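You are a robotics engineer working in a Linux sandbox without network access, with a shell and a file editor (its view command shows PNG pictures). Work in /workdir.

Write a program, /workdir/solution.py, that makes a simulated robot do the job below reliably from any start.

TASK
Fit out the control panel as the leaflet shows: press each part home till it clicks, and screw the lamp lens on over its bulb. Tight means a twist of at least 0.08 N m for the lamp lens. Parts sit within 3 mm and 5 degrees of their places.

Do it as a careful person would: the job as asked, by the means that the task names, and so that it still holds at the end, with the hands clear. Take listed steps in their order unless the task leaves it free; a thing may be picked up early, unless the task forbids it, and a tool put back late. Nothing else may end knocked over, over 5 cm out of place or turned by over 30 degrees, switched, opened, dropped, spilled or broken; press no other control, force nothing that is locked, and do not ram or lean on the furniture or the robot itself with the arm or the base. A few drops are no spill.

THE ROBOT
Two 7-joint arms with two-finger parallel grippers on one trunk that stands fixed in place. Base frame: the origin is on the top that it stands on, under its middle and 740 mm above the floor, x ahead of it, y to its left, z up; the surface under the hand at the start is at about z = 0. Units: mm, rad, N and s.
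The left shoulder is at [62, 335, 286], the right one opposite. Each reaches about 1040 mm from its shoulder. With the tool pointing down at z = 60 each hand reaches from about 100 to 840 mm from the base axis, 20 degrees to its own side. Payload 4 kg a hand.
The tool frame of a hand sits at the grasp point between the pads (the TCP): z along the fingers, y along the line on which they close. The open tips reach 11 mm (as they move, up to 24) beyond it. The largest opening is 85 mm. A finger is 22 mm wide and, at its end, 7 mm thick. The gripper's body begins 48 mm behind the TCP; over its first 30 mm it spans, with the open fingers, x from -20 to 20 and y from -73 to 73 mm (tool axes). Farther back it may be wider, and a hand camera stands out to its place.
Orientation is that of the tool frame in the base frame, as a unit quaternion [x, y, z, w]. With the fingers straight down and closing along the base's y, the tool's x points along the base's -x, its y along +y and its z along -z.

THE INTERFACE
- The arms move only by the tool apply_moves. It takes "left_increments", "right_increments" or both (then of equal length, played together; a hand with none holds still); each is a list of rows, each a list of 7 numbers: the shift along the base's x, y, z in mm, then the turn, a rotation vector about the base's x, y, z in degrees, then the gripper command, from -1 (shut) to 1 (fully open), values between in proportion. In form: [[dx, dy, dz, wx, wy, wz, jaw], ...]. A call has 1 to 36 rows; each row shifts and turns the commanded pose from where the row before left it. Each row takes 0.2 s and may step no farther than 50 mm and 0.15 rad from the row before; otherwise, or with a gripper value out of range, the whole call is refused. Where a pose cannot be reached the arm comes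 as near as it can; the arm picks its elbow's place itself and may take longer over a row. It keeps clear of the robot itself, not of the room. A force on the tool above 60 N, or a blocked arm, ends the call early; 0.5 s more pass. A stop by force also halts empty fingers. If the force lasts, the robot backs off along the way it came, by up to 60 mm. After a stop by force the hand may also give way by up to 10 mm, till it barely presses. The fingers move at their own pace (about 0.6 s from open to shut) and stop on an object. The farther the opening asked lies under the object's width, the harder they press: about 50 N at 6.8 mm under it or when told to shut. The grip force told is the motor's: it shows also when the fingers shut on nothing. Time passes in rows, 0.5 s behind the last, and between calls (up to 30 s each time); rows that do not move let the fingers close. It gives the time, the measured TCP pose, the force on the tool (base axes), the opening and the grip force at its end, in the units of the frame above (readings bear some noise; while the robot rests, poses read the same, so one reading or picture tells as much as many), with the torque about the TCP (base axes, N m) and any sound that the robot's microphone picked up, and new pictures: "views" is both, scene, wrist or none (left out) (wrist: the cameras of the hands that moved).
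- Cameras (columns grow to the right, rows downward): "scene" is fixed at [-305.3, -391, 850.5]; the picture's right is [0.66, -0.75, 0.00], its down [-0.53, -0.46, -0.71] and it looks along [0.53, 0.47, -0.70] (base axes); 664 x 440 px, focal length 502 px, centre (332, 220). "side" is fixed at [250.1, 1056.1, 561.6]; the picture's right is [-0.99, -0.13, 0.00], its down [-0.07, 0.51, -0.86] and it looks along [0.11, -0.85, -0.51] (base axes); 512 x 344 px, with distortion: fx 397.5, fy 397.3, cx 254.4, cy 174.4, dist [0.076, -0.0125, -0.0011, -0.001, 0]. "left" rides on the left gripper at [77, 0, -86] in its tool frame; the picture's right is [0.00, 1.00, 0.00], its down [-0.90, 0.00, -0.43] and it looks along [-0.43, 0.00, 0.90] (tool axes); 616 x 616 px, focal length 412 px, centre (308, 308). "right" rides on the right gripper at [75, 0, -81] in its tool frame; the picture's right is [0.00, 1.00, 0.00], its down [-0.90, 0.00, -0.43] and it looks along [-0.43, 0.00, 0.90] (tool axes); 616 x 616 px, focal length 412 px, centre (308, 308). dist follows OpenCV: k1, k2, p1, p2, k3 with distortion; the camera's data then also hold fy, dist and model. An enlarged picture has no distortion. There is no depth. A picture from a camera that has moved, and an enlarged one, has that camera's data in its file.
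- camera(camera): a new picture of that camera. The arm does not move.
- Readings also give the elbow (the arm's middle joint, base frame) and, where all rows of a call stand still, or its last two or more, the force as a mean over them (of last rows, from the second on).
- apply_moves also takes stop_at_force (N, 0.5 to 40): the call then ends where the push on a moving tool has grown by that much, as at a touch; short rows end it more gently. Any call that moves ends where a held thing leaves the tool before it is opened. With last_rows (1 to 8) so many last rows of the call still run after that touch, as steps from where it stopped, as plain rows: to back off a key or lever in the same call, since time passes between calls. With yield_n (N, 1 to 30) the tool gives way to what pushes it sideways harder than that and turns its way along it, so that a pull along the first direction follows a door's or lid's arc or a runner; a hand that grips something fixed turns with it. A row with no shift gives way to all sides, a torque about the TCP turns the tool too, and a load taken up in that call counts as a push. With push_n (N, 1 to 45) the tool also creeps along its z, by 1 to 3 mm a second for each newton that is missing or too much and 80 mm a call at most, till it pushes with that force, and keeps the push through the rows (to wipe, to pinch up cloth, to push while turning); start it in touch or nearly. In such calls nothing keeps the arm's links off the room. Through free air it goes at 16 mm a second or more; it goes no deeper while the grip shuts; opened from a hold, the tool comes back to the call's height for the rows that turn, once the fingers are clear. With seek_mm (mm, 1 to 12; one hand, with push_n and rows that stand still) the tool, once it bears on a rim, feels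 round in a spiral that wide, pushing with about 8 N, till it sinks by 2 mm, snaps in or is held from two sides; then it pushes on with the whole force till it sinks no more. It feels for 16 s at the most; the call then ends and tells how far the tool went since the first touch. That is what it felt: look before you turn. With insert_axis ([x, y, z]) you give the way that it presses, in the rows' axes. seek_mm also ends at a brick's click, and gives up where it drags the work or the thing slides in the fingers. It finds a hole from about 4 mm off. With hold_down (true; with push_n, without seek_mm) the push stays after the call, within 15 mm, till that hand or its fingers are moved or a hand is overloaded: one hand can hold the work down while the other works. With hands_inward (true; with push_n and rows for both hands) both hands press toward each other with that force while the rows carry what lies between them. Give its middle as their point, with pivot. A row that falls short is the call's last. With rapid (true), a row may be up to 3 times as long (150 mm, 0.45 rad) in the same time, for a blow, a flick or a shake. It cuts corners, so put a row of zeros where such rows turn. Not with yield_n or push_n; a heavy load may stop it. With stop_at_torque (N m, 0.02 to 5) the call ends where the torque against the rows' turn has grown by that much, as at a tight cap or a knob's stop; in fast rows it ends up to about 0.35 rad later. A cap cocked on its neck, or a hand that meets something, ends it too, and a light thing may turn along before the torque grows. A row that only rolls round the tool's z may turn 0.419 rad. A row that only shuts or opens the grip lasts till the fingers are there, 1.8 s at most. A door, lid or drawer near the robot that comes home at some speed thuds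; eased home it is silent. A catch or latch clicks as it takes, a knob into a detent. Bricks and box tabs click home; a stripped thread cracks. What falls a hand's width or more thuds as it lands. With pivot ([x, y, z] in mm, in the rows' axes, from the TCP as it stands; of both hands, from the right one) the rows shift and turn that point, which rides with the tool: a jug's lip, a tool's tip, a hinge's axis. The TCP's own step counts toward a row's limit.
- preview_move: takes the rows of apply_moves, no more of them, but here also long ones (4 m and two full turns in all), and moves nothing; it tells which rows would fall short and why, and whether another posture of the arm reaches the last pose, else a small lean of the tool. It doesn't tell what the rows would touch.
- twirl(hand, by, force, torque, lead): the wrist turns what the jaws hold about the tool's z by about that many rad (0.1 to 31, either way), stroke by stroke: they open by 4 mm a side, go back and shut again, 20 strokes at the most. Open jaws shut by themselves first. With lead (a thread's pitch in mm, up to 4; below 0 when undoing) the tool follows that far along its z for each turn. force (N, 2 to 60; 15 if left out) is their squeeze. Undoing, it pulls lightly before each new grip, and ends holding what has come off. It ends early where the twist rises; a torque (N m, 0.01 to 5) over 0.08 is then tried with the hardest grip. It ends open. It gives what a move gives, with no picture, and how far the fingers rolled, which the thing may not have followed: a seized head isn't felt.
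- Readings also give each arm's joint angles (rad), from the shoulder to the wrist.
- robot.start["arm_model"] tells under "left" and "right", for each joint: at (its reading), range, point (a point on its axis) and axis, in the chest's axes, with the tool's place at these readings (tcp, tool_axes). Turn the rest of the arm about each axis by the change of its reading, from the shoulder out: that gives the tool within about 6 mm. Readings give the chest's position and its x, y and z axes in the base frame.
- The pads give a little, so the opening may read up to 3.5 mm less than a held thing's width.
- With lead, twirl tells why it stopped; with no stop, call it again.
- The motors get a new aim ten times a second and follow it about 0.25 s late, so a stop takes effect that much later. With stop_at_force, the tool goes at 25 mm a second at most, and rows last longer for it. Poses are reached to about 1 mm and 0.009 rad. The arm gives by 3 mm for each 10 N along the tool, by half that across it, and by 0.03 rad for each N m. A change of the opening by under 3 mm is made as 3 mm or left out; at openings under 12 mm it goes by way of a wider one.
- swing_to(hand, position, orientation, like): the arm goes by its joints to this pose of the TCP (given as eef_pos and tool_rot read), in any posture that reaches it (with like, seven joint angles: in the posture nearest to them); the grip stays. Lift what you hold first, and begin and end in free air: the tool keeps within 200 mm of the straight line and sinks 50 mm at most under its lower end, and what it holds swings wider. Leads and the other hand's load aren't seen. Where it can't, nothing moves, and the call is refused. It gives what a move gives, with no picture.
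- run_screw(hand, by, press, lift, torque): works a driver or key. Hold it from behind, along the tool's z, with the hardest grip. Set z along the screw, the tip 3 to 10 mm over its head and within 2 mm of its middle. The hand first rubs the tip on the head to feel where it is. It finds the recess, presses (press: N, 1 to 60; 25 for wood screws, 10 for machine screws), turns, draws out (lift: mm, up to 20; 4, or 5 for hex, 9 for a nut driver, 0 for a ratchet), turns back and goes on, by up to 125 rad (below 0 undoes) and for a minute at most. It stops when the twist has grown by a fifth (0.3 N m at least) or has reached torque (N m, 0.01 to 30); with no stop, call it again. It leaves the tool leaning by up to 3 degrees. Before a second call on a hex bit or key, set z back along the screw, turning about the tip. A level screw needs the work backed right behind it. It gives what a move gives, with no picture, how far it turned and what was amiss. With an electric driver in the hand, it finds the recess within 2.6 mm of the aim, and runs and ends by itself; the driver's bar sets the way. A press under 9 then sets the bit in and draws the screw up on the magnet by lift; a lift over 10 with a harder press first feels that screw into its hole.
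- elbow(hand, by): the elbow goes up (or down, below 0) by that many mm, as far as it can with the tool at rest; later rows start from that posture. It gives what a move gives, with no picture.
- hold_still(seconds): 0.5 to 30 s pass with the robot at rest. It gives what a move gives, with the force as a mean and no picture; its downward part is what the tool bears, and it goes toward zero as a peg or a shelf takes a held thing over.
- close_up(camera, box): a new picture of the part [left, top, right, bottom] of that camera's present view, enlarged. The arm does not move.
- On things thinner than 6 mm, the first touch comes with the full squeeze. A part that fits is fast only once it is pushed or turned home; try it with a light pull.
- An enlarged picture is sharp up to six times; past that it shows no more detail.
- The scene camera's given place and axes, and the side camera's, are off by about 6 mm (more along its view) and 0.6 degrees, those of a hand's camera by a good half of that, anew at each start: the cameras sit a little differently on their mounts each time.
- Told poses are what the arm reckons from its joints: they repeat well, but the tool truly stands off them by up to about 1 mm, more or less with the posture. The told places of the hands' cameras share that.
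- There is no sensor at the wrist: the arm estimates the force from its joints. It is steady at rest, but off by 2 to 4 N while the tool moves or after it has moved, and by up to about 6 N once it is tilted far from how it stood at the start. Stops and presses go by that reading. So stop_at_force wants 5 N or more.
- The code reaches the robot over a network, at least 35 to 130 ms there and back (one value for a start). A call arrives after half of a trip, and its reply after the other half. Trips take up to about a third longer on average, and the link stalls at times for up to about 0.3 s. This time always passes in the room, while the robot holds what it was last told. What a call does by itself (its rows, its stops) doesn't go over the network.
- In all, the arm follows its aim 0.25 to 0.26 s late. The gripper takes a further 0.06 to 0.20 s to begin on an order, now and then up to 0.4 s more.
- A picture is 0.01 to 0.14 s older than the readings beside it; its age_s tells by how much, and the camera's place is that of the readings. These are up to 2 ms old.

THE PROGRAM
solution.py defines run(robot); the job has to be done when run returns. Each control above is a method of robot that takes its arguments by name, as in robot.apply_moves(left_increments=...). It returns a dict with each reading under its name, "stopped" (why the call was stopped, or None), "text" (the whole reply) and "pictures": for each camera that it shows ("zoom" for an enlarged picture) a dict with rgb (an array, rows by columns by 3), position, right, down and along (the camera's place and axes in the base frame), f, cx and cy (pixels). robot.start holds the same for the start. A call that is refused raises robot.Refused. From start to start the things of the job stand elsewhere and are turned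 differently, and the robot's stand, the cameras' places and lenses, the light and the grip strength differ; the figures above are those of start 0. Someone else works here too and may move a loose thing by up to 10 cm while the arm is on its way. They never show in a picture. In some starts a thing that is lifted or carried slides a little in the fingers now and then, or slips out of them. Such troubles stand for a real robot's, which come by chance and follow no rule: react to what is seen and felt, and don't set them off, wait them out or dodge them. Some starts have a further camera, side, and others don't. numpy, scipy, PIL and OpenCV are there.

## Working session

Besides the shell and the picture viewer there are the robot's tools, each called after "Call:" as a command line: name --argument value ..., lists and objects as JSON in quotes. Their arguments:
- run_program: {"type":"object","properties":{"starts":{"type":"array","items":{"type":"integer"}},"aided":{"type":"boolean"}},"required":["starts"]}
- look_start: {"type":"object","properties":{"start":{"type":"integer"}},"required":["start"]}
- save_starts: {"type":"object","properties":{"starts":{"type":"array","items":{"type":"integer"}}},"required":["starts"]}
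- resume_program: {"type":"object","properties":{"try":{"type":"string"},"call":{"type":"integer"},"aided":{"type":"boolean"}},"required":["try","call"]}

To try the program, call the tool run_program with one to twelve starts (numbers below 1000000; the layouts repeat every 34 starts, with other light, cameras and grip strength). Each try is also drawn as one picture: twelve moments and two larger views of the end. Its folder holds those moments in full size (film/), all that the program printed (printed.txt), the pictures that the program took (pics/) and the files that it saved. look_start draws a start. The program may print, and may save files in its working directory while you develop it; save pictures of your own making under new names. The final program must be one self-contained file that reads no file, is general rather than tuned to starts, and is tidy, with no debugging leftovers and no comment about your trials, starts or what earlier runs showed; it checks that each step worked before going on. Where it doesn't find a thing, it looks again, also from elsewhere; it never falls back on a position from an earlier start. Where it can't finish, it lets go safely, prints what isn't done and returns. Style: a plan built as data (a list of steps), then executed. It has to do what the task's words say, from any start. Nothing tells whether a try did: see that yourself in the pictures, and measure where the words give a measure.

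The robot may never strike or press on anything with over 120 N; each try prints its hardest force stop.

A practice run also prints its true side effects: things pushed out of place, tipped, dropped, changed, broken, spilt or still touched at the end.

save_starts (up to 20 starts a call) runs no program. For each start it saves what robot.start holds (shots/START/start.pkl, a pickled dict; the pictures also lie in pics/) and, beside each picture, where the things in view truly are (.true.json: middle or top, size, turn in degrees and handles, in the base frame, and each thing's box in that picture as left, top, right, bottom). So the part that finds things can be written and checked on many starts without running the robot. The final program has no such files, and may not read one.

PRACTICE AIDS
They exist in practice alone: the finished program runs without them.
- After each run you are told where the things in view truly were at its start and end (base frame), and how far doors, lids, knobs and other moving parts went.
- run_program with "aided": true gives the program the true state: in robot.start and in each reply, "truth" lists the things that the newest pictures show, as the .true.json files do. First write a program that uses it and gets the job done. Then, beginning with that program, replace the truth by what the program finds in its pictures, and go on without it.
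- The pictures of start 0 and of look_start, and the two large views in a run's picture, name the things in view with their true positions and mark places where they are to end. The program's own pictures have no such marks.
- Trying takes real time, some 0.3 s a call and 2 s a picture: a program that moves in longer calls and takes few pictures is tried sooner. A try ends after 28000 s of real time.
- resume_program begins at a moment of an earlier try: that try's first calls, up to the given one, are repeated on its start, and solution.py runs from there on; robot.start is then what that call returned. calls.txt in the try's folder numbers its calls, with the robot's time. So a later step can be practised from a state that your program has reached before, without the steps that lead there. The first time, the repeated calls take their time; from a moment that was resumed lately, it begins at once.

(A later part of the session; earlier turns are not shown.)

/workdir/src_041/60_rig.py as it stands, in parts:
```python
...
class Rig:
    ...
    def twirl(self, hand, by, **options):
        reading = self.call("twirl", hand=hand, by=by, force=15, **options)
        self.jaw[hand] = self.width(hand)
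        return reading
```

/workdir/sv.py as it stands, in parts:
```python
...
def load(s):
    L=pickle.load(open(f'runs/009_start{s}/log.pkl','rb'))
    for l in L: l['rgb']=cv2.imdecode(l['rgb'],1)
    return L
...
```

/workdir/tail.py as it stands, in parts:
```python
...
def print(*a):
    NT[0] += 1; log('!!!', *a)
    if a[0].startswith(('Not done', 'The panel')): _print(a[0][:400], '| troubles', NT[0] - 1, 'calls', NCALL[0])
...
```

```bash
cd /workdir; python3 - <<'E'
import glob,json
for lay in (14,16):
    for d in glob.glob('shots/*'):
        n=d.split('/')[1]
        if n.isdigit() and int(n)%34==lay:
            out=set()
            for f in glob.glob(d+'/**/*.true.json',recursive=True):
                t=json.load(open(f));t=t if isinstance(t,list) else t.get('things',[])
                out|={(x['name'],tuple(x.get('centre',())),x.get('yaw')) for x in t if 'holder' in x['name']}
            print(lay,n,out)
E
```

```text
14 1068 {('relay holder', (330.0, -430.0, 9.0), -90.0)}
14 1000 {('relay holder', (330.0, -430.0, 9.0), -90.0)}
14 14 {('relay holder', (330.0, -430.0, 9.0), -90.0)}
14 1034 {('relay holder', (330.0, -430.0, 9.0), -90.0)}
16 1070 {('relay holder', (366.0, -201.0, 9.0), -92.0)}
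16 1002 {('relay holder', (366.0, -201.0, 9.0), -92.0)}
16 16 {('relay holder', (366.0, -201.0, 9.0), -92.0)}
16 1036 {('relay holder', (366.0, -201.0, 9.0), -92.0)}
```

Call:
run_program --starts '[5020,5023,5024,5025,5026,5027,5029,5030,5034]'

```text
start 5020: the program ran to its end; ended at 1227 s after 630 calls; force stops 0; side effects: none; picture: runs/044_start5020/film.png
truly, at the start (base frame, mm): porcelain fuse middle [372.0, 400.0, 15.0], turned 7.0 degrees; porcelain fuse middle [307.0, 274.0, 12.0], turned 96.0 degrees; porcelain fuse middle [344.0, 548.0, 12.0], turned 21.0 degrees; link plug middle [167.0, 261.0, 7.0], turned 97.0 degrees; link plug middle [157.0, 431.0, 7.0], turned 1.0 degrees; blue relay middle [446.0, -182.0, 11.0], turned 11.0 degrees; blue relay middle [144.0, -37.0, 11.0], turned -170.0 degrees; blue relay middle [413.0, -279.0, 11.0], turned -112.0 degrees; brake timer middle [346.0, -115.0, 22.0], turned -35.0 degrees; pilot bulb middle [142.0, -249.0, 7.0], turned -169.0 degrees; lamp lens middle [455.0, 475.0, 15.0], turned 72.0 degrees; green button head middle [246.0, -391.0, 8.0], turned -147.0 degrees; black button head middle [145.0, 26.0, 8.0], turned 11.0 degrees; red button head middle [527.0, -305.0, 12.0], turned -57.0 degrees; leaflet middle [612.0, 139.0, 133.0], turned -91.0 degrees; relay holder middle [330.0, -230.0, 9.0], turned -90.0 degrees
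truly, at the end (base frame, mm): porcelain fuse middle [388.0, 153.0, 35.0], turned 90.0 degrees; porcelain fuse middle [388.0, 205.0, 35.0], turned -90.0 degrees; porcelain fuse middle [388.0, 101.0, 35.0], turned 90.0 degrees; link plug middle [388.0, -38.0, 31.0], turned 90.0 degrees; link plug middle [388.0, 32.0, 30.0], turned 90.0 degrees; blue relay middle [310.0, 205.0, 40.0], turned -90.0 degrees; blue relay middle [310.0, 149.0, 40.0], turned -90.0 degrees; blue relay middle [310.0, 93.0, 40.0], turned 90.0 degrees; brake timer middle [310.0, -4.0, 47.0], turned -90.0 degrees; pilot bulb middle [244.0, 202.0, 42.0], turned -109.0 degrees; lamp lens middle [244.0, 202.0, 46.0], turned 94.0 degrees; green button head middle [244.0, 122.0, 38.0], turned -117.0 degrees; black button head middle [244.0, 42.0, 38.0], turned -19.0 degrees; red button head middle [244.0, -38.0, 42.0], turned 33.0 degrees; leaflet middle [612.0, 139.0, 133.0], turned -91.0 degrees; relay holder middle [330.0, -230.0, 9.0], turned -90.0 degrees
press in the red button: the red button has shifted in the fingers
The panel is fitted out.

start 5023: the program ran to its end; ended at 1236 s after 626 calls; force stops 0; side effects: none; picture: runs/044_start5023/film.png
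truly, at the start (base frame, mm): porcelain fuse middle [426.0, 439.0, 12.0], turned 81.0 degrees; porcelain fuse middle [449.0, 267.0, 12.0], turned -14.0 degrees; porcelain fuse middle [297.0, 454.0, 12.0], turned -77.0 degrees; link plug middle [109.0, 171.0, 7.0], turned -154.0 degrees; link plug middle [175.0, -51.0, 7.0], turned 76.0 degrees; blue relay middle [451.0, -403.0, 11.0], turned -149.0 degrees; blue relay middle [286.0, -54.0, 18.0], turned 180.0 degrees; blue relay middle [372.0, -202.0, 17.0], turned -59.0 degrees; brake timer middle [145.0, -445.0, 22.0], turned -51.0 degrees; pilot bulb middle [444.0, -302.0, 7.0], turned -101.0 degrees; lamp lens middle [98.0, 127.0, 15.0], turned -117.0 degrees; green button head middle [289.0, -214.0, 8.0], turned -64.0 degrees; black button head middle [142.0, -214.0, 8.0], turned -164.0 degrees; red button head middle [312.0, -461.0, 12.0], turned -78.0 degrees; leaflet middle [620.0, -18.0, 133.0], turned -88.0 degrees; fuse holder middle [199.0, 266.0, 9.0], turned -93.0 degrees
truly, at the end (base frame, mm): porcelain fuse middle [388.0, 1.0, 35.0], turned 90.0 degrees; porcelain fuse middle [388.0, 53.0, 35.0], turned 90.0 degrees; porcelain fuse middle [388.0, 105.0, 35.0], turned 90.0 degrees; link plug middle [388.0, -138.0, 31.0], turned -90.0 degrees; link plug middle [388.0, -68.0, 30.0], turned 90.0 degrees; blue relay middle [310.0, 49.0, 40.0], turned 90.0 degrees; blue relay middle [310.0, -7.0, 40.0], turned 90.0 degrees; blue relay middle [310.0, 105.0, 40.0], turned -90.0 degrees; brake timer middle [310.0, -104.0, 47.0], turned -90.0 degrees; pilot bulb middle [244.0, 102.0, 42.0], turned 155.0 degrees; lamp lens middle [244.0, 102.0, 46.0], turned -86.0 degrees; green button head middle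 [244.0, 22.0, 38.0], turned -34.0 degrees; black button head middle [244.0, -58.0, 38.0], turned -164.0 degrees; red button head middle [244.0, -138.0, 42.0], turned 42.0 degrees; leaflet middle [620.0, -18.0, 133.0], turned -88.0 degrees; relay holder middle [330.0, -330.0, 9.0], turned -90.0 degrees
The panel is fitted out.

start 5024: the program ran to its end; ended at 1149 s after 611 calls; force stops 0; side effects: none; picture: runs/044_start5024/film.png
truly, at the start (base frame, mm): porcelain fuse middle [414.0, 327.0, 12.0], turned -34.0 degrees; porcelain fuse middle [172.0, 12.0, 12.0], turned -118.0 degrees; porcelain fuse middle [486.0, 256.0, 12.0], turned 143.0 degrees; link plug middle [337.0, 437.0, 7.0], turned 28.0 degrees; link plug middle [396.0, 213.0, 7.0], turned 148.0 degrees; blue relay middle [381.0, -201.0, 17.0], turned -108.0 degrees; blue relay middle [229.0, -322.0, 11.0], turned 84.0 degrees; blue relay middle [434.0, -417.0, 11.0], turned 134.0 degrees; brake timer middle [63.0, -201.0, 22.0], turned -94.0 degrees; pilot bulb middle [398.0, -311.0, 7.0], turned 75.0 degrees; lamp lens middle [70.0, 62.0, 15.0], turned -57.0 degrees; green button head middle [318.0, -517.0, 8.0], turned -98.0 degrees; black button head middle [190.0, -230.0, 8.0], turned -15.0 degrees; red button head middle [117.0, -85.0, 12.0], turned -52.0 degrees; leaflet middle [554.0, -22.0, 133.0], turned -91.0 degrees; relay holder middle [306.0, -331.0, 9.0], turned -100.0 degrees
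truly, at the end (base frame, mm): porcelain fuse middle [388.0, 1.0, 35.0], turned -90.0 degrees; porcelain fuse middle [388.0, 53.0, 35.0], turned 90.0 degrees; porcelain fuse middle [388.0, 105.0, 35.0], turned 90.0 degrees; link plug middle [388.0, -138.0, 31.0], turned 90.0 degrees; link plug middle [388.0, -68.0, 30.0], turned 90.0 degrees; blue relay middle [310.0, 49.0, 40.0], turned -90.0 degrees; blue relay middle [310.0, 105.0, 40.0], turned 90.0 degrees; blue relay middle [310.0, -7.0, 40.0], turned -90.0 degrees; brake timer middle [310.0, -104.0, 47.0], turned -90.0 degrees; pilot bulb middle [244.0, 102.0, 42.0], turned 34.0 degrees; lamp lens middle [244.0, 102.0, 46.0], turned 126.0 degrees; green button head middle [244.0, 22.0, 38.0], turned 21.0 degrees; black button head middle [244.0, -58.0, 38.0], turned 15.0 degrees; red button head middle [244.0, -138.0, 42.0], turned 9.0 degrees; leaflet middle [554.0, -22.0, 133.0], turned -91.0 degrees; relay holder middle [306.0, -331.0, 9.0], turned -100.0 degrees
The panel is fitted out.

start 5025: the program ran to its end; ended at 1132 s after 595 calls; force stops 0; side effects: none; picture: runs/044_start5025/film.png
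truly, at the start (base frame, mm): porcelain fuse middle [77.0, 136.0, 12.0], turned -124.0 degrees; porcelain fuse middle [141.0, 209.0, 12.0], turned -111.0 degrees; porcelain fuse middle [450.0, 359.0, 12.0], turned 38.0 degrees; link plug middle [189.0, 299.0, 7.0], turned 175.0 degrees; link plug middle [146.0, 142.0, 7.0], turned 36.0 degrees; blue relay middle [333.0, -206.0, 11.0], turned -141.0 degrees; blue relay middle [442.0, -298.0, 11.0], turned 160.0 degrees; blue relay middle [348.0, -467.0, 11.0], turned 125.0 degrees; brake timer middle [165.0, -477.0, 22.0], turned -18.0 degrees; pilot bulb middle [91.0, -104.0, 7.0], turned 157.0 degrees; lamp lens middle [365.0, 460.0, 15.0], turned 176.0 degrees; green button head middle [121.0, -277.0, 8.0], turned 4.0 degrees; black button head middle [228.0, -344.0, 8.0], turned -151.0 degrees; red button head middle [139.0, 38.0, 12.0], turned 175.0 degrees; relay holder middle [330.0, -330.0, 9.0], turned -90.0 degrees; leaflet middle [608.0, 75.0, 133.0], turned -88.0 degrees
truly, at the end (base frame, mm): porcelain fuse middle [388.0, 53.0, 35.0], turned 90.0 degrees; porcelain fuse middle [388.0, 1.0, 35.0], turned -90.0 degrees; porcelain fuse middle [388.0, 105.0, 35.0], turned 90.0 degrees; link plug middle [388.0, -138.0, 30.0], turned 90.0 degrees; link plug middle [388.0, -68.0, 30.0], turned 90.0 degrees; blue relay middle [310.0, 105.0, 40.0], turned 90.0 degrees; blue relay middle [310.0, 49.0, 40.0], turned -90.0 degrees; blue relay middle [310.0, -7.0, 40.0], turned -90.0 degrees; brake timer middle [310.0, -104.0, 47.0], turned -90.0 degrees; pilot bulb middle [244.0, 102.0, 42.0], turned 179.0 degrees; lamp lens middle [244.0, 102.0, 46.0], turned 91.0 degrees; green button head middle [244.0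, 22.0, 38.0], turned 3.0 degrees; black button head middle [244.0, -58.0, 38.0], turned -122.0 degrees; red button head middle [244.0, -138.0, 42.0], turned 174.0 degrees; leaflet middle [608.0, 75.0, 133.0], turned -88.0 degrees; relay holder middle [330.0, -330.0, 9.0], turned -90.0 degrees
The panel is fitted out.

start 5026: the program ran to its end; ended at 1295 s after 674 calls; force stops 0; side effects: none; picture: runs/044_start5026/film.png
truly, at the start (base frame, mm): porcelain fuse middle [158.0, 373.0, 12.0], turned 128.0 degrees; porcelain fuse middle [422.0, 294.0, 12.0], turned -157.0 degrees; porcelain fuse middle [256.0, 516.0, 12.0], turned -55.0 degrees; link plug middle [383.0, 467.0, 7.0], turned 28.0 degrees; link plug middle [388.0, 378.0, 7.0], turned 67.0 degrees; blue relay middle [453.0, 88.0, 18.0], turned 0.0 degrees; blue relay middle [282.0, -369.0, 11.0], turned 151.0 degrees; blue relay middle [387.0, -108.0, 17.0], turned -106.0 degrees; brake timer middle [34.0, -214.0, 22.0], turned 145.0 degrees; pilot bulb middle [132.0, -288.0, 7.0], turned -48.0 degrees; lamp lens middle [152.0, 305.0, 15.0], turned 7.0 degrees; green button head middle [342.0, -117.0, 8.0], turned -125.0 degrees; black button head middle [458.0, -144.0, 8.0], turned 163.0 degrees; red button head middle [201.0, -138.0, 12.0], turned 151.0 degrees; leaflet middle [597.0, 145.0, 133.0], turned -85.0 degrees; relay holder middle [330.0, -230.0, 9.0], turned -90.0 degrees
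truly, at the end (base frame, mm): porcelain fuse middle [388.0, 205.0, 35.0], turned 90.0 degrees; porcelain fuse middle [388.0, 101.0, 35.0], turned 90.0 degrees; porcelain fuse middle [388.0, 153.0, 35.0], turned 90.0 degrees; link plug middle [388.0, -38.0, 30.0], turned 90.0 degrees; link plug middle [388.0, 32.0, 30.0], turned 90.0 degrees; blue relay middle [310.0, 149.0, 40.0], turned -90.0 degrees; blue relay middle [310.0, 93.0, 41.0], turned 90.0 degrees; blue relay middle [310.0, 205.0, 40.0], turned -90.0 degrees; brake timer middle [310.0, -4.0, 47.0], turned -90.0 degrees; pilot bulb middle [244.0, 202.0, 42.0], turned -67.0 degrees; lamp lens middle [244.0, 202.0, 46.0], turned -102.0 degrees; green button head middle [244.0, 122.0, 38.0], turned -110.0 degrees; black button head middle [244.0, 42.0, 38.0], turned -138.0 degrees; red button head middle [244.0, -38.0, 42.0], turned -149.0 degrees; leaflet middle [597.0, 145.0, 133.0], turned -85.0 degrees; relay holder middle [330.0, -230.0, 9.0], turned -90.0 degrees
press in fuse 2 of 3: the fuse has left the left hand
press in fuse 2 of 3: the fuse has shifted in the fingers
press in the timer: the right hand finds no way to [ -70. -155.   92.]
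press in the timer: the left hand finds no way to [ -70. -155.   92.]
press in the green button: the green button has shifted in the fingers
The panel is fitted out.

start 5027: the program ran to its end; ended at 1328 s after 693 calls; force stops 0; side effects: none; picture: runs/044_start5027/film.png
truly, at the start (base frame, mm): porcelain fuse middle [80.0, 167.0, 12.0], turned -47.0 degrees; porcelain fuse middle [207.0, 554.0, 12.0], turned 173.0 degrees; porcelain fuse middle [163.0, 199.0, 12.0], turned -20.0 degrees; link plug middle [210.0, 280.0, 7.0], turned -122.0 degrees; link plug middle [184.0, 110.0, 7.0], turned 94.0 degrees; blue relay middle [201.0, -373.0, 11.0], turned -25.0 degrees; blue relay middle [174.0, -145.0, 11.0], turned 21.0 degrees; blue relay middle [447.0, -279.0, 11.0], turned 133.0 degrees; brake timer middle [461.0, -184.0, 22.0], turned 134.0 degrees; pilot bulb middle [446.0, -56.0, 7.0], turned -64.0 degrees; lamp lens middle [480.0, 465.0, 15.0], turned 54.0 degrees; green button head middle [109.0, -2.0, 8.0], turned 37.0 degrees; black button head middle [200.0, -244.0, 8.0], turned 107.0 degrees; red button head middle [85.0, -206.0, 12.0], turned -73.0 degrees; leaflet middle [601.0, 150.0, 133.0], turned -83.0 degrees; fuse holder middle [285.0, 390.0, 9.0], turned -90.0 degrees
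truly, at the end (base frame, mm): porcelain fuse middle [388.0, 101.0, 35.0], turned 90.0 degrees; porcelain fuse middle [388.0, 153.0, 35.0], turned 90.0 degrees; porcelain fuse middle [388.0, 205.0, 35.0], turned 90.0 degrees; link plug middle [388.0, -38.0, 30.0], turned 90.0 degrees; link plug middle [388.0, 32.0, 30.0], turned 90.0 degrees; blue relay middle [310.0, 93.0, 40.0], turned -90.0 degrees; blue relay middle [310.0, 205.0, 40.0], turned -90.0 degrees; blue relay middle [310.0, 149.0, 40.0], turned -90.0 degrees; brake timer middle [310.0, -4.0, 47.0], turned -90.0 degrees; lamp lens middle [244.0, 202.0, 46.0], turned 94.0 degrees; green button head middle [244.0, 122.0, 38.0], turned 36.0 degrees; black button head middle [244.0, 42.0, 38.0], turned 136.0 degrees; red button head middle [244.0, -38.0, 42.0], turned -14.0 degrees; leaflet middle [601.0, 150.0, 133.0], turned -83.0 degrees; fuse holder middle [285.0, 390.0, 9.0], turned -90.0 degrees; relay holder middle [330.0, -230.0, 9.0], turned -90.0 degrees
press in link plug 1 of 2: the link plug won't go into its seat
press in fuse 2 of 3: the fuse isn't where it was
press in relay 3 of 3: the left hand finds no way to [ 206. -371.   97.]
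The panel is fitted out.

start 5029: the program ran to its end; ended at 1161 s after 619 calls; force stops 0; side effects: none; picture: runs/044_start5029/film.png
truly, at the start (base frame, mm): porcelain fuse middle [392.0, 504.0, 12.0], turned -52.0 degrees; porcelain fuse middle [198.0, 264.0, 15.0], turned 132.0 degrees; porcelain fuse middle [207.0, 509.0, 12.0], turned 79.0 degrees; link plug middle [470.0, 322.0, 7.0], turned -132.0 degrees; link plug middle [310.0, 48.0, 15.0], turned 90.0 degrees; blue relay middle [284.0, -326.0, 11.0], turned -171.0 degrees; blue relay middle [440.0, -105.0, 13.0], turned -17.0 degrees; blue relay middle [328.0, -109.0, 14.0], turned -3.0 degrees; brake timer middle [177.0, -322.0, 22.0], turned 84.0 degrees; pilot bulb middle [345.0, -351.0, 7.0], turned -92.0 degrees; lamp lens middle [391.0, 284.0, 15.0], turned -151.0 degrees; green button head middle [219.0, -171.0, 8.0], turned 135.0 degrees; black button head middle [368.0, -406.0, 8.0], turned -21.0 degrees; red button head middle [136.0, -84.0, 12.0], turned 13.0 degrees; leaflet middle [604.0, -5.0, 133.0], turned -84.0 degrees; relay holder middle [337.0, -234.0, 9.0], turned -96.0 degrees
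truly, at the end (base frame, mm): porcelain fuse middle [388.0, 101.0, 35.0], turned 90.0 degrees; porcelain fuse middle [388.0, 205.0, 35.0], turned 90.0 degrees; porcelain fuse middle [388.0, 153.0, 35.0], turned 90.0 degrees; link plug middle [388.0, -38.0, 30.0], turned 90.0 degrees; link plug middle [388.0, 32.0, 30.0], turned 90.0 degrees; blue relay middle [310.0, 149.0, 40.0], turned 90.0 degrees; blue relay middle [310.0, 93.0, 40.0], turned 90.0 degrees; blue relay middle [310.0, 205.0, 40.0], turned -90.0 degrees; brake timer middle [310.0, -4.0, 47.0], turned -90.0 degrees; pilot bulb middle [244.0, 202.0, 42.0], turned 150.0 degrees; lamp lens middle [244.0, 202.0, 46.0], turned 94.0 degrees; green button head middle [244.0, 122.0, 38.0], turned 165.0 degrees; black button head middle [244.0, 42.0, 38.0], turned 40.0 degrees; red button head middle [244.0, -38.0, 42.0], turned 13.0 degrees; leaflet middle [604.0, -5.0, 133.0], turned -84.0 degrees; fuse holder middle [285.0, 390.0, 9.0], turned -90.0 degrees
The panel is fitted out.

start 5030: the program ran to its end; ended at 1262 s after 637 calls; force stops 0; side effects: none; picture: runs/044_start5030/film.png
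truly, at the start (base frame, mm): porcelain fuse middle [468.0, 181.0, 12.0], turned 14.0 degrees; porcelain fuse middle [100.0, 7.0, 12.0], turned 115.0 degrees; porcelain fuse middle [117.0, 146.0, 12.0], turned 115.0 degrees; link plug middle [178.0, -87.0, 7.0], turned -90.0 degrees; link plug middle [318.0, -40.0, 7.0], turned 163.0 degrees; blue relay middle [396.0, -373.0, 30.0], turned -2.0 degrees; blue relay middle [427.0, -544.0, 11.0], turned -123.0 degrees; blue relay middle [168.0, -535.0, 11.0], turned -148.0 degrees; brake timer middle [117.0, -435.0, 22.0], turned -119.0 degrees; pilot bulb middle [444.0, -480.0, 7.0], turned 179.0 degrees; lamp lens middle [217.0, 248.0, 15.0], turned 147.0 degrees; green button head middle [104.0, -538.0, 8.0], turned 152.0 degrees; black button head middle [139.0, -328.0, 8.0], turned 169.0 degrees; red button head middle [93.0, -228.0, 12.0], turned -15.0 degrees; leaflet middle [568.0, -196.0, 133.0], turned -87.0 degrees; relay holder middle [330.0, -530.0, 9.0], turned -90.0 degrees
truly, at the end (base frame, mm): porcelain fuse middle [388.0, -95.0, 35.0], turned 90.0 degrees; porcelain fuse middle [388.0, -147.0, 35.0], turned 90.0 degrees; porcelain fuse middle [388.0, -199.0, 35.0], turned 90.0 degrees; link plug middle [388.0, -268.0, 30.0], turned 90.0 degrees; link plug middle [388.0, -338.0, 31.0], turned 90.0 degrees; blue relay middle [310.0, -207.0, 40.0], turned -90.0 degrees; blue relay middle [310.0, -95.0, 40.0], turned -90.0 degrees; blue relay middle [309.0, -151.0, 41.0], turned -90.0 degrees; brake timer middle [310.0, -304.0, 47.0], turned -90.0 degrees; pilot bulb middle [244.0, -98.0, 42.0], turned -149.0 degrees; lamp lens middle [244.0, -98.0, 46.0], turned 94.0 degrees; green button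 head middle [244.0, -178.0, 38.0], turned -58.0 degrees; black button head middle [244.0, -258.0, 38.0], turned -161.0 degrees; red button head middle [244.0, -338.0, 42.0], turned 15.0 degrees; leaflet middle [568.0, -196.0, 133.0], turned -87.0 degrees; leaflet middle [579.0, 720.0, 133.0], turned -90.0 degrees
press in relay 2 of 3: the relay has shifted in the fingers
press in the black button: the left hand met something on its way to the black button
The panel is fitted out.

start 5034: the program ran to its end; ended at 1731 s after 915 calls; force stops 0; side effects: none; picture: runs/044_start5034/film.png
truly, at the start (base frame, mm): porcelain fuse middle [450.0, 423.0, 12.0], turned 10.0 degrees; porcelain fuse middle [513.0, 278.0, 12.0], turned -124.0 degrees; porcelain fuse middle [422.0, 179.0, 13.0], turned 59.0 degrees; link plug middle [476.0, 63.0, 7.0], turned -108.0 degrees; link plug middle [156.0, 211.0, 7.0], turned 123.0 degrees; blue relay middle [194.0, -260.0, 11.0], turned 70.0 degrees; blue relay middle [246.0, -322.0, 11.0], turned -76.0 degrees; blue relay middle [132.0, -406.0, 11.0], turned -82.0 degrees; brake timer middle [101.0, -5.0, 22.0], turned -122.0 degrees; pilot bulb middle [282.0, -218.0, 7.0], turned -114.0 degrees; lamp lens middle [355.0, 159.0, 15.0], turned -107.0 degrees; green button head middle [161.0, 77.0, 8.0], turned -120.0 degrees; black button head middle [132.0, -267.0, 8.0], turned 80.0 degrees; red button head middle [178.0, -504.0, 12.0], turned 60.0 degrees; relay holder middle [330.0, -330.0, 9.0], turned -90.0 degrees; leaflet middle [604.0, -23.0, 133.0], turned -84.0 degrees
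truly, at the end (base frame, mm): porcelain fuse middle [388.0, 1.0, 35.0], turned 90.0 degrees; porcelain fuse middle [388.0, 53.0, 35.0], turned 90.0 degrees; porcelain fuse middle [388.0, 105.0, 35.0], turned -90.0 degrees; link plug middle [388.0, -68.0, 30.0], turned -90.0 degrees; link plug middle [388.0, -138.0, 31.0], turned 90.0 degrees; blue relay middle [309.0, 49.0, 41.0], turned -90.0 degrees; blue relay middle [310.0, 105.0, 40.0], turned 90.0 degrees; blue relay middle [310.0, -7.0, 40.0], turned -90.0 degrees; brake timer middle [310.0, -104.0, 47.0], turned -90.0 degrees; pilot bulb middle [244.0, 102.0, 42.0], turned -91.0 degrees; lamp lens middle [244.0, 102.0, 48.0], turned -16.0 degrees; green button head middle [244.0, 22.0, 38.0], turned -150.0 degrees; black button head middle [244.0, -58.0, 38.0], turned 80.0 degrees; red button head middle [244.0, -138.0, 42.0], turned 91.0 degrees; relay holder middle [330.0, -330.0, 9.0], turned -90.0 degrees; fuse holder middle [285.0, 290.0, 9.0], turned -90.0 degrees
screw on the lens: the lens didn't come tight on its thread
screw on the lens: the left hand is caught
screw on the lens: the left hand is caught
screw on the lens: the right hand is caught
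screw on the lens: the right hand is caught
screw on the lens: the right hand is caught
screw on the lens: the right hand is caught
screw on the lens: the right hand is caught
screw on the lens: the right hand is caught
screw on the lens: the right hand is caught
screw on the lens: the right hand is caught
screw on the lens: the right hand is caught
screw on the lens: the right hand is caught
screw on the lens: the right hand is caught
screw on the lens: the right hand is caught
screw on the lens: the right hand is caught
screw on the lens: the right hand is caught
screw on the lens: the right hand is caught
screw on the lens: the right hand is caught
screw on the lens: the right hand is caught
screw on the lens: the right hand is caught
screw on the lens: the right hand is caught
screw on the lens: the right hand is caught
screw on the lens: the right hand is caught
Not done: screw on the lens (the right hand is caught); look the panel over (it needs the step 'screw on the lens')
```

```bash
cd /workdir && cp solution.py solution_042.py
grep -n -B14 -A8 twirl runs/044_start5034/calls.txt | head -60; for s in 5020 5023 5024 5025 5026; do grep -B1 twirl runs/044_start$s/calls.txt | tr '\n' ';'; echo; done; ls runs/044_start5034/pics | grep png | awk -F_ '$1>520 && $1<680' | tr '\n' ' '; grep -h -B7 -A3 twirl runs/041_start1077/log.txt | cut -c1-330
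```

```text
500-500 924.6 s apply_moves
501-501 925.4 s apply_moves
502-502 927.8 s apply_moves
503-503 929.0 s apply_moves
504-504 929.9 s apply_moves
505-505 931.1 s apply_moves
506-506 932.1 s apply_moves
507-507 936.9 s apply_moves
508-508 942.5 s apply_moves
509-509 943.5 s apply_moves
510-510 944.5 s hold_still
511-511 944.6 s close_up
512-512 945.7 s apply_moves
513-513 949.5 s apply_moves
514:514 1018.0 s twirl
515:515 1035.2 s twirl
516:516 1037.2 s twirl
517-517 1038.4 s apply_moves
518-518 1039.6 s apply_moves
519-519 1040.6 s apply_moves
520-520 1043.1 s hold_still
521-521 1046.5 s apply_moves
522-522 1048.5 s apply_moves
523-523 1049.6 s hold_still
524-524 1049.7 s close_up
512 975.3 s apply_moves;513 1024.6 s twirl;514 1065.3 s twirl;
521 990.1 s apply_moves;522 1039.4 s twirl;523 1080.2 s twirl;
505 907.8 s apply_moves;506 967.0 s twirl;507 1007.5 s twirl;
493 898.9 s apply_moves;494 946.9 s twirl;495 987.9 s twirl;
547 1011.2 s apply_moves;548 1069.5 s twirl;549 1110.5 s twirl;
527_zoom.png 539_zoom.png 550_zoom.png 552_zoom.png 565_zoom.png 579_zoom.png 594_zoom.png 609_zoom.png 624_zoom.png 638_zoom.png 652_zoom.png 667_zoom.png   [492 947s] apply right d[ -79.9 -105.6   25.3] n7 jaw0  -> [243.4 101.1 140.9] F[2. 2. 1.] w28.8/46  
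  [493 948s] apply right d[  0.3   0.6 -48.3] n2 jaw0  -> [243.8 102.2  91.8] F[-1. -1.  3.] w28.8/46  
  view 66 right [243. 102.  56.]
  inspect_held lens v[66] trust 0.93 share 0.82 moved [ 0.9 -0.5 -2. ] turned 0.8 TRUTH off [ 0.4 -1.1 -1. ] tilt 1/0 
  aim lens shift [ 0.3 -0.4  0. ] tool [243.1 101.8  55.7] slant 1
  [496 951s] apply right d[-0.7 -0.5 -5.7] n1 jaw0  -> [243.1 101.9  86.7] F[0. 3. 1.] w28.8/46  
  [497 955s] apply right d[ -0.   -0.1 -34. ] n18 jaw0 {'stop_at_force': 10} -> [243.6 101.4  59.9] F[ 2. -1.  4.] w28.8/47 stopped in row 18 (right hand): TOUCH; the commanded pose now  
  [498 1004s] twirl right  {'by': 12, 'force': 15, 'torque': 0.14, 'lead': 1.5} -> [243.3 101.6  56.6] F[-0. -0.  0.] w42.8/0  [('fingers rolled', 12.008), ('strokes', 5)]
  [499 1044s] twirl right  {'by': 12, 'force': 15, 'torque': 0.14, 'lead': 1.5} -> [243.1 101.8  54. ] F[ 0. -0.  1.] w43.7/0 the twist at the wrist rose to the torque asked for [('fingers rolled', 6.528), ('strokes', 5)]
  [500 1046s] apply right d[0. 0. 0.] n1 jaw41  -> [243.1 101.8  54. ] F[ 0. -0.  1.] w40.7/0  
  [501 1047s] apply right d[ 0.  0. 15.] n3 jaw41 {'stop_at_force': 25} -> [243.  101.2  69. ] F[-1. -1. -1.] w40.7/0  
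  [502 1048s] apply right d[ 0.1  0.6 71.6] n2 jaw41  -> [243.1 102.5 141.1] F[-1.  2. -1.] w40.7/0  
```

```bash
cd /workdir && cat > solution.py <<'E'
def show(tag, r):
    h = min(("left", "right"), key=lambda h: r[h + "_eef_pos"][2])
    print(tag, h, round(r["clock"], 1), r[h + "_eef_pos"], r[h + "_tool_rot"], r[h + "_force"], r[h + "_ft_torque"], r[h + "_grip_width"], r[h + "_joint angles"], r["stopped"], r.get("fingers rolled"), r.get("strokes"), r.get("heard"))
    return h
def run(robot):
    h = show("start", robot.start)
    print(robot.start["text"][:200])
    show("undo", robot.twirl(hand=h, by=-16, force=15, lead=-1.5))
    for k in range(3):
        show("on", robot.twirl(hand=h, by=12, force=15, torque=0.14, lead=1.5))
E
```

```text
(no output)
```

Call:
resume_program --try "044_start5034" --call 515 --aided true

```text
start 5034: the program ran to its end; ended at 1210 s after 4 calls; force stops 0; side effects: none; picture: runs/045_start5034/film.png
truly, at the start (base frame, mm): porcelain fuse middle [450.0, 423.0, 12.0], turned 10.0 degrees; porcelain fuse middle [513.0, 278.0, 12.0], turned -124.0 degrees; porcelain fuse middle [422.0, 179.0, 13.0], turned 59.0 degrees; link plug middle [476.0, 63.0, 7.0], turned -108.0 degrees; link plug middle [156.0, 211.0, 7.0], turned 123.0 degrees; blue relay middle [194.0, -260.0, 11.0], turned 70.0 degrees; blue relay middle [246.0, -322.0, 11.0], turned -76.0 degrees; blue relay middle [132.0, -406.0, 11.0], turned -82.0 degrees; brake timer middle [101.0, -5.0, 22.0], turned -122.0 degrees; pilot bulb middle [282.0, -218.0, 7.0], turned -114.0 degrees; lamp lens middle [355.0, 159.0, 15.0], turned -107.0 degrees; green button head middle [161.0, 77.0, 8.0], turned -120.0 degrees; black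 button head middle [132.0, -267.0, 8.0], turned 80.0 degrees; red button head middle [178.0, -504.0, 12.0], turned 60.0 degrees; relay holder middle [330.0, -330.0, 9.0], turned -90.0 degrees; leaflet middle [604.0, -23.0, 133.0], turned -84.0 degrees
truly, at the end (base frame, mm): porcelain fuse middle [388.0, 1.0, 35.0], turned 90.0 degrees; porcelain fuse middle [388.0, 53.0, 35.0], turned 90.0 degrees; porcelain fuse middle [388.0, 105.0, 35.0], turned -90.0 degrees; link plug middle [388.0, -68.0, 30.0], turned -90.0 degrees; link plug middle [388.0, -138.0, 31.0], turned 90.0 degrees; blue relay middle [309.0, 49.0, 41.0], turned -90.0 degrees; blue relay middle [310.0, 105.0, 40.0], turned 90.0 degrees; blue relay middle [310.0, -7.0, 40.0], turned -90.0 degrees; brake timer middle [310.0, -104.0, 47.0], turned -90.0 degrees; pilot bulb middle [244.0, 102.0, 42.0], turned -92.0 degrees; lamp lens middle [244.0, 102.0, 46.0], turned 94.0 degrees; green button head middle [161.0, 77.0, 8.0], turned -120.0 degrees; black button head middle [132.0, -267.0, 8.0], turned 80.0 degrees; red button head middle [178.0, -504.0, 12.0], turned 60.0 degrees; fuse holder middle [285.0, 290.0, 9.0], turned -90.0 degrees; leaflet middle [604.0, -23.0, 133.0], turned -84.0 degrees
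start left 1047.8 [243.9, 102.5, 54.1] [-0.525, 0.851, -0.003, 0.008] [0.3, 0.3, 2.0] [-0.09, 0.05, -0.03] 42.9 [0.613, 0.504, -0.379, 2.339, 0.56, 0.374, 0.562] the twist at the wrist rose to the torque asked for 6.545 5 None
clock: 1047.8
left_eef_pos: [243.9, 102.5, 54.1]
left_tool_rot: [-0.525, 0.851, -0.003, 0.008]
left_force: [0.3, 0.3, 2.0]
left_mean force: [0.37, 0.21, 2.1]
left_ft_torque: [-0.09, 0.05, -0.03]
left_
undo left 1122.8 [243.8, 101.8, 57.6] [0.764, 0.645, 0.012, -0.006] [0.5, -1.2, 1.7] [0.15, 0.1, -0.09] 43.7 [1.332, 0.503, 0.553, 2.339, -0.569, 0.44, -1.71] None -16.005 6 None
on left 1171.3 [243.9, 101.9, 55.5] [0.831, -0.556, -0.006, -0.015] [-2.2, -1.0, 2.7] [-0.01, -0.36, -0.12] 42.9 [0.737, 0.49, -0.232, 2.313, 0.349, 0.394, -0.087] None 12.008 5 None
on left 1198.5 [244.0, 101.9, 54.3] [-0.499, 0.866, 0.013, 0.012] [0.4, -0.2, 2.8] [-0.1, 0.06, 0.03] 43.7 [0.546, 0.539, -0.49, 2.304, 0.648, 0.459, 0.518] the twist at the wrist rose to the torque asked for 3.857 4 None
on left 1210.0 [244.0, 102.0, 54.1] [-0.455, 0.891, 0.011, 0.013] [0.7, -0.5, 1.4] [-0.1, 0.04, -0.05] 43.2 [0.534, 0.543, -0.51, 2.309, 0.682, 0.461, 0.579] the twist at the wrist rose to the torque asked for 0.035 2 None
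```

```bash
cd /workdir && cp solution_042.py solution.py && ls runs/044_start5034/film && python3 - <<'E'
import cv2,numpy as np,glob,json
d='runs/044_start5034/'
ims=[cv2.resize(cv2.imread(d+f'pics/{n}_zoom.png'),(420,420)) for n in (514,527,539)] if glob.glob(d+'pics/514_zoom.png') else None
print([f.split('/')[-1] for f in sorted(glob.glob(d+'pics/5[0-3]*.png'))])
for n in (514,527,539): print(json.load(open(d+f'pics/{n}_zoom.json')))
fs=sorted(glob.glob(d+'film/*.png'))
row=[cv2.resize(cv2.imread(f),(630,420)) for f in fs[8:10]]
cv2.imwrite('pics/l5034.png',np.vstack([np.hstack(ims),np.hstack(row)]))
E
grep -h twirl runs/0[2-4]*/log.txt | sed -E 's/.*w[0-9.]+\/[0-9-]+ //; s/\[\(.fingers rolled., -?([0-9]+)\.[0-9]*\), \(.strokes., ([0-9]+).*/ r\1 s\2/' | sort | uniq -c | sort -rn
```

```text
00_0s.png
01_56s.png
02_98s.png
03_191s.png
04_267s.png
05_417s.png
06_575s.png
07_835s.png
08_1018s.png
09_1252s.png
10_1465s.png
11_1731s.png
['510_zoom.png', '512_zoom.png', '527_zoom.png', '539_zoom.png']
     76   r12 s5
     55 the twist at the wrist rose to the torque asked for  r6 s5
     35 the twist at the wrist rose to the torque asked for  r6 s4
     15   r12 s6
      1 the twist at the wrist rose to the torque asked for [('hardest press of base, trunk or arm so far', '47 N'), ('stops so far', 1), ('fingers rolled', 6.51), ('strokes', 5)]
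      1 the twist at the wrist rose to the torque asked for  r9 s5
      1 the twist at the wrist rose to the torque asked for  r7 s7
      1 the twist at the wrist rose to the torque asked for  r7 s5
      1  [('hardest press of base, trunk or arm so far', '47 N'), ('stops so far', 1), ('fingers rolled', 12.008), ('strokes', 5)]
      1   r11 s8
      1   r11 s5Traceback (most recent call last):
  File "<stdin>", line 5, in <module>
FileNotFoundError: [Errno 2] No such file or directory: 'runs/044_start5034/pics/514_zoom.json'
```

View /workdir/pics/l5034.png

```text
The path /workdir/pics/l5034.png does not exist. Please provide a valid path.
```

```bash
cd /workdir && python3 - <<'E'
import cv2,numpy as np,glob,json
d='runs/044_start5034/'
ims=[cv2.resize(cv2.imread(d+f'pics/{n}_zoom.png'),(400,400)) for n in (512,527)]
cv2.imwrite('pics/l5034.png',np.hstack(ims+[cv2.resize(cv2.imread(d+'film/08_1018s.png'),(600,400))]))
E
for f in $(grep -l -E "strokes', (7|8)|rolled', 9" runs/0[2-4]*/log.txt); do echo $f; grep -B1 twirl $f | cut -c1-230 | sed "s/{'by.*1.5}//"; done
```

```text
runs/022_start18/log.txt
  [645 1208s] apply right d[  0.2  -0.4 -33.8] n17 jaw0 {'stop_at_force': 10} -> [193.5 352.2  59.8] F[ 2. -0. -0.] w28.4/44 stopped in row 17 (right hand): TOUCH; the commanded pose now  
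  [646 1276s] twirl right   -> [193.7 352.5  57. ] F[ 2. -1. -0.] w42.1/0  [('fingers rolled', 11.17), ('strokes', 8)]
  [647 1338s] twirl right   -> [194.2 352.4  55.7] F[ 0.  0. -2.] w42.1/0 the twist at the wrist rose to the torque asked for [('fingers rolled', 7.313), ('strokes', 7)]
runs/036_start2024/log.txt
  [571 1076s] apply right d[ -0.3  -0.5 -34.7] n18 jaw0 {'stop_at_force': 10} -> [193.  354.4  59.6] F[ 0.  0. -1.] w27.9/44 stopped in row 18 (right hand): TOUCH; the commanded pose now  
  [572 1124s] twirl right   -> [194.7 352.1  57.5] F[-0.  1. -1.] w42.0/0  [('fingers rolled', 12.008), ('strokes', 5)]
  [573 1180s] twirl right   -> [194.  352.6  55.6] F[-1.  1.  0.] w42.0/0 the twist at the wrist rose to the torque asked for [('fingers rolled', 9.809), ('strokes', 5)]
```

View /workdir/pics/l5034.png

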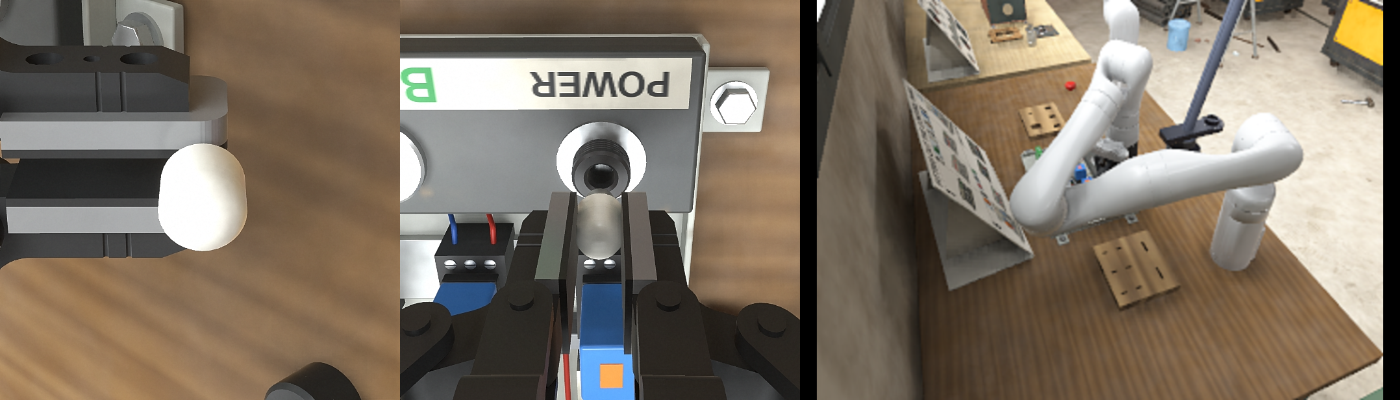

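View /workdir/runs/044_start5034/film/08_1018s.png

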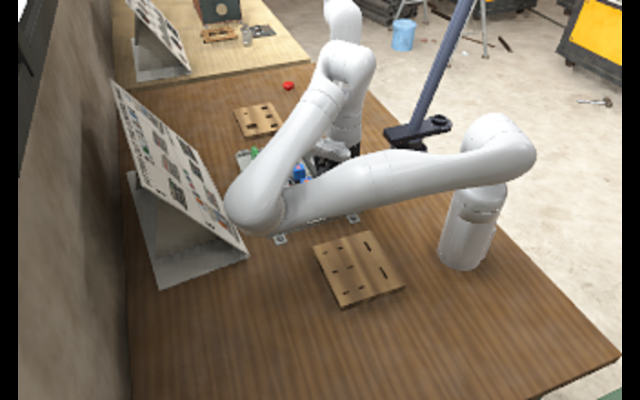

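```bash
cd /workdir && cat src/30_arm.py; python3 - <<'E'
import glob,re,pickle,numpy as np
np.set_printoptions(precision=2,suppress=True,linewidth=200)
rows=[]
for f in sorted(glob.glob('runs/0[2-4]*/log.txt')):
    m=re.findall(r'\[(\d+) \d+s\] twirl (\w+)',open(f).read())
    if len(m)<2: continue
    h=m[0][1];n=int(m[0][0]);qs=[]
    try:
        for c in (n-1,n,n+1):
            rd=pickle.load(open(f.replace('log.txt',f'ck/{c}.pkl'),'rb'))[4];qs.append((np.array(rd[h+'_joint angles']),np.array(rd[h+'_elbow'])))
    except Exception as e: continue
    rows.append((max(np.linalg.norm(q[1]-qs[0][1]) for q in qs),f.split('/')[1],h,np.round(rd[h+'_eef_pos'][:2]),qs))
rows.sort(key=lambda r:-r[0])
print(len(rows),np.array([r[0] for r in rows]).round())
for r in rows[:9]+rows[40:43]: print(round(r[0]),r[1],r[2],r[3],r[4][0][0],'elbow',*[q[1].round() for q in r[4]])
E
```

```text
# ---- Kinematics ------------------------------------------------------------------------------------------------------

class Arm:
    """Kinematics of one arm, from the model that the robot tells."""

    def __init__(self, model, chest):
        unwound, points, axes = chest, [], []
        for point, axis, angle in zip(model["point"], model["axis"], model["at"]):
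            points.append(apply(unwound, point))
            axes.append(unwound[:3, :3] @ unit(axis))
            back = Rotation.from_rotvec(-unit(axis) * angle).as_matrix()
            unwound = unwound @ pose(back, point - back @ point)
        self.points, self.axes = np.array(points), np.array(axes)
        self.tool = unwound @ pose(np.array(model["tool_axes"]).T, model["tcp"])
        self.limits = np.array(model["range"], float)
        self.signs = np.sign((self.axes * [Z, Y, Z, Y, Z, Y, Z]).sum(1))
        self.shoulder = np.r_[self.points[0, :2], self.points[1, 2]]
        self.cross = np.array([np.cross(np.eye(3), axis) for axis in self.axes])

    def forward(self, q):
        """Joint points, joint axes and tool poses for a batch of postures."""
        q = np.atleast_2d(q)
        R, t = np.tile(np.eye(3), (len(q), 1, 1)), np.zeros((len(q), 3))
        points, axes = np.empty((len(q), 7, 3)), np.empty((len(q), 7, 3))
        sin, cos = np.sin(q)[..., None, None], np.cos(q)[..., None, None]
        turns = np.eye(3) + sin * self.cross + (1 - cos) * (self.cross @ self.cross)
        for i in range(7):
            points[:, i] = R @ self.points[i] + t
            axes[:, i] = R @ self.axes[i]
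            R = R @ turns[:, i]
            t = points[:, i] - R @ self.points[i]
        tool = np.tile(np.eye(4), (len(q), 1, 1))
        tool[:, :3, :3] = R @ self.tool[:3, :3]
        tool[:, :3, 3] = R @ self.tool[:3, 3] + t
        return points, axes, tool

    def settle(self, q, target, rounds=4):
        """The postures nearest to q that reach the target, and which of them do."""
        q = np.array(q, float, ndmin=2)
        for k in range(rounds + 1):
            points, axes, tool = self.forward(q)
            twist = Rotation.from_matrix(target[..., :3, :3] @ tool[:, :3, :3].swapaxes(1, 2)).as_rotvec()
            error = np.hstack([target[..., :3, 3] - tool[:, :3, 3], 300 * twist])
            if k == rounds:
                return q, np.abs(error).max(1) < 1.0
            J = np.concatenate([np.cross(axes, tool[:, None, :3, 3] - points), 300 * axes], 2)
            q += (J @ np.linalg.solve(J.swapaxes(1, 2) @ J + 25 * np.eye(6), error[..., None]))[..., 0]

    def slack(self, q):
        """The least room that any joint has left, with the straight elbow counted early."""
        room = np.minimum(q - self.limits[:, 0], self.limits[:, 1] - q)
        return np.minimum(room.min(-1), q[..., 3] - 0.25)

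    def postures(self, target, slack=0.1):
        """Postures that reach a tool pose, with the elbow swivelled to various places."""
        upper, fore = self.points[3, 2] - self.points[1, 2], self.points[5, 2] - self.points[3, 2]
        wrist = target[:3, 3] - target[:3, 2] * (self.tool[2, 3] - self.points[5, 2])
        span = np.linalg.norm(wrist - self.shoulder)
        if not 235 < span < upper + fore - 3:
            return np.empty((0, 7))
        along = unit(wrist - self.shoulder)
        up = unit(Z - along * along[2] - 1e-3 * X)
        swivel = np.radians(np.arange(-90, 91, 15))[:, None]
        side = up * np.cos(swivel) + np.cross(along, up) * np.sin(swivel)
        lift = math.acos((upper ** 2 + span ** 2 - fore ** 2) / (2 * upper * span))
        bend = math.acos((span ** 2 - upper ** 2 - fore ** 2) / (2 * upper * fore))
        link, hinge = along * math.cos(lift) + side * math.sin(lift), np.cross(side, along)
        shoulder = np.stack([np.cross(hinge, link), hinge, link], 2)
        hand = (shoulder @ turn(Y, math.degrees(bend))).swapaxes(1, 2) @ target[:3, :3] @ self.tool[:3, :3].T
        q = np.array([np.column_stack([a, np.full(len(a), bend), b])
                      for a in self.ball_angles(shoulder) for b in self.ball_angles(hand)])
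        q = q.reshape(-1, 7) * self.signs
        q = q[self.slack(q) > slack - 0.06]
        if len(q):
            q, reached = self.settle(q, target)
            q = q[reached & (self.slack(q) > slack)]
        return q

    @staticmethod
    def ball_angles(R):
        """Both sets of z, y, z angles of these rotations."""
        return [np.column_stack([np.arctan2(s * R[:, 1, 2], s * R[:, 0, 2]),
                                 s * np.arccos(np.clip(R[:, 2, 2], -1, 1)),
                                 np.arctan2(s * R[:, 2, 1], -s * R[:, 2, 0])]) for s in (1, -1)]
94 [276. 261. 242. 238. 205. 203. 188. 186. 169. 169. 164. 163. 150. 148. 144. 143. 138. 124. 123. 123. 119. 119. 106. 102.  99.  98.  97.  96.  95.  94.  94.  92.  91.  89.  88.  87.  87.  82.  82.
  82.  79.  74.  74.  74.  73.  72.  71.  71.  70.  69.  68.  66.  65.  63.  62.  56.  56.  53.  51.  48.  47.  42.  41.  40.  39.  39.  38.  36.  35.  34.  33.  33.  33.  31.  31.  31.  30.  29.
  29.  27.  27.  26.  26.  22.  19.  19.  19.  18.  17.  16.  16.  11.   5.   5.]
276 026_start113 right [194. 152.] [ 0.69  1.11 -1.18  1.63  1.11  1.18  2.57] elbow [353. -98. 479.] [236. -83. 578.] [108. -48. 595.]
261 022_start27 right [244. 102.] [ 0.55  0.99 -1.07  1.75  1.02  1.03 -0.42] elbow [ 362. -155.  520.] [132. -72. 610.] [141. -73. 609.]
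242 040_start2030 right [244. -98.] [ 0.22  0.68 -0.95  2.32  1.04  0.65  1.68] elbow [ 317. -281.  615.] [ 200. -204.  662.] [ 125. -140.  656.]
238 021_start24 right [244. -98.] [ 0.3   0.62 -0.81  2.3   0.89  0.57  1.33] elbow [ 292. -265.  631.] [ 188. -192.  662.] [ 105. -119.  647.]
205 035_start2012 left [194.  52.] [ 1.48  0.5   0.48  2.31 -0.56  0.44  0.52] elbow [ 84. 126. 653.] [271. 207. 629.] [265. 202. 631.]
203 021_start26 left [244. 102.] [ 0.05  1.04 -1.4   2.31 -1.89 -1.11 -2.24] elbow [419. 324. 505.] [313. 276. 618.] [280. 254. 636.]
188 041_start1021 right [243.   2.] [ 0.48  0.77 -0.89  2.05  0.92  0.78  1.19] elbow [ 319. -203.  592.] [ 183. -141.  641.] [ 155. -126.  641.]
186 026_start114 left [244. 102.] [ 1.33  0.5   0.58  2.36 -0.65  0.44  0.33] elbow [115. 134. 654.] [263. 246. 645.] [263. 245. 644.]
169 025_start104 left [244. 102.] [ 0.78  0.46 -0.14  2.33  0.18  0.36  0.49] elbow [197. 203. 663.] [332. 288. 605.] [239. 231. 653.]
79 034_start2033 right [244. 101.] [-1.71 -0.74 -2.65  1.74 -0.46  0.79  0.85] elbow [ 81. -45. 595.] [151. -77. 610.] [115. -60. 604.]
74 027_start123 right [244. 202.] [ 0.74  1.16 -1.13  1.38 -2.08 -1.26 -1.94] elbow [349. -79. 460.] [299. -69. 514.] [312. -72. 502.]
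74 020_start16 right [244. 202.] [ 1.58  0.92  0.64  1.4  -0.59  1.02 -2.39] elbow [ 64.   7. 537.] [106.  -5. 549.] [132. -16. 556.]
```

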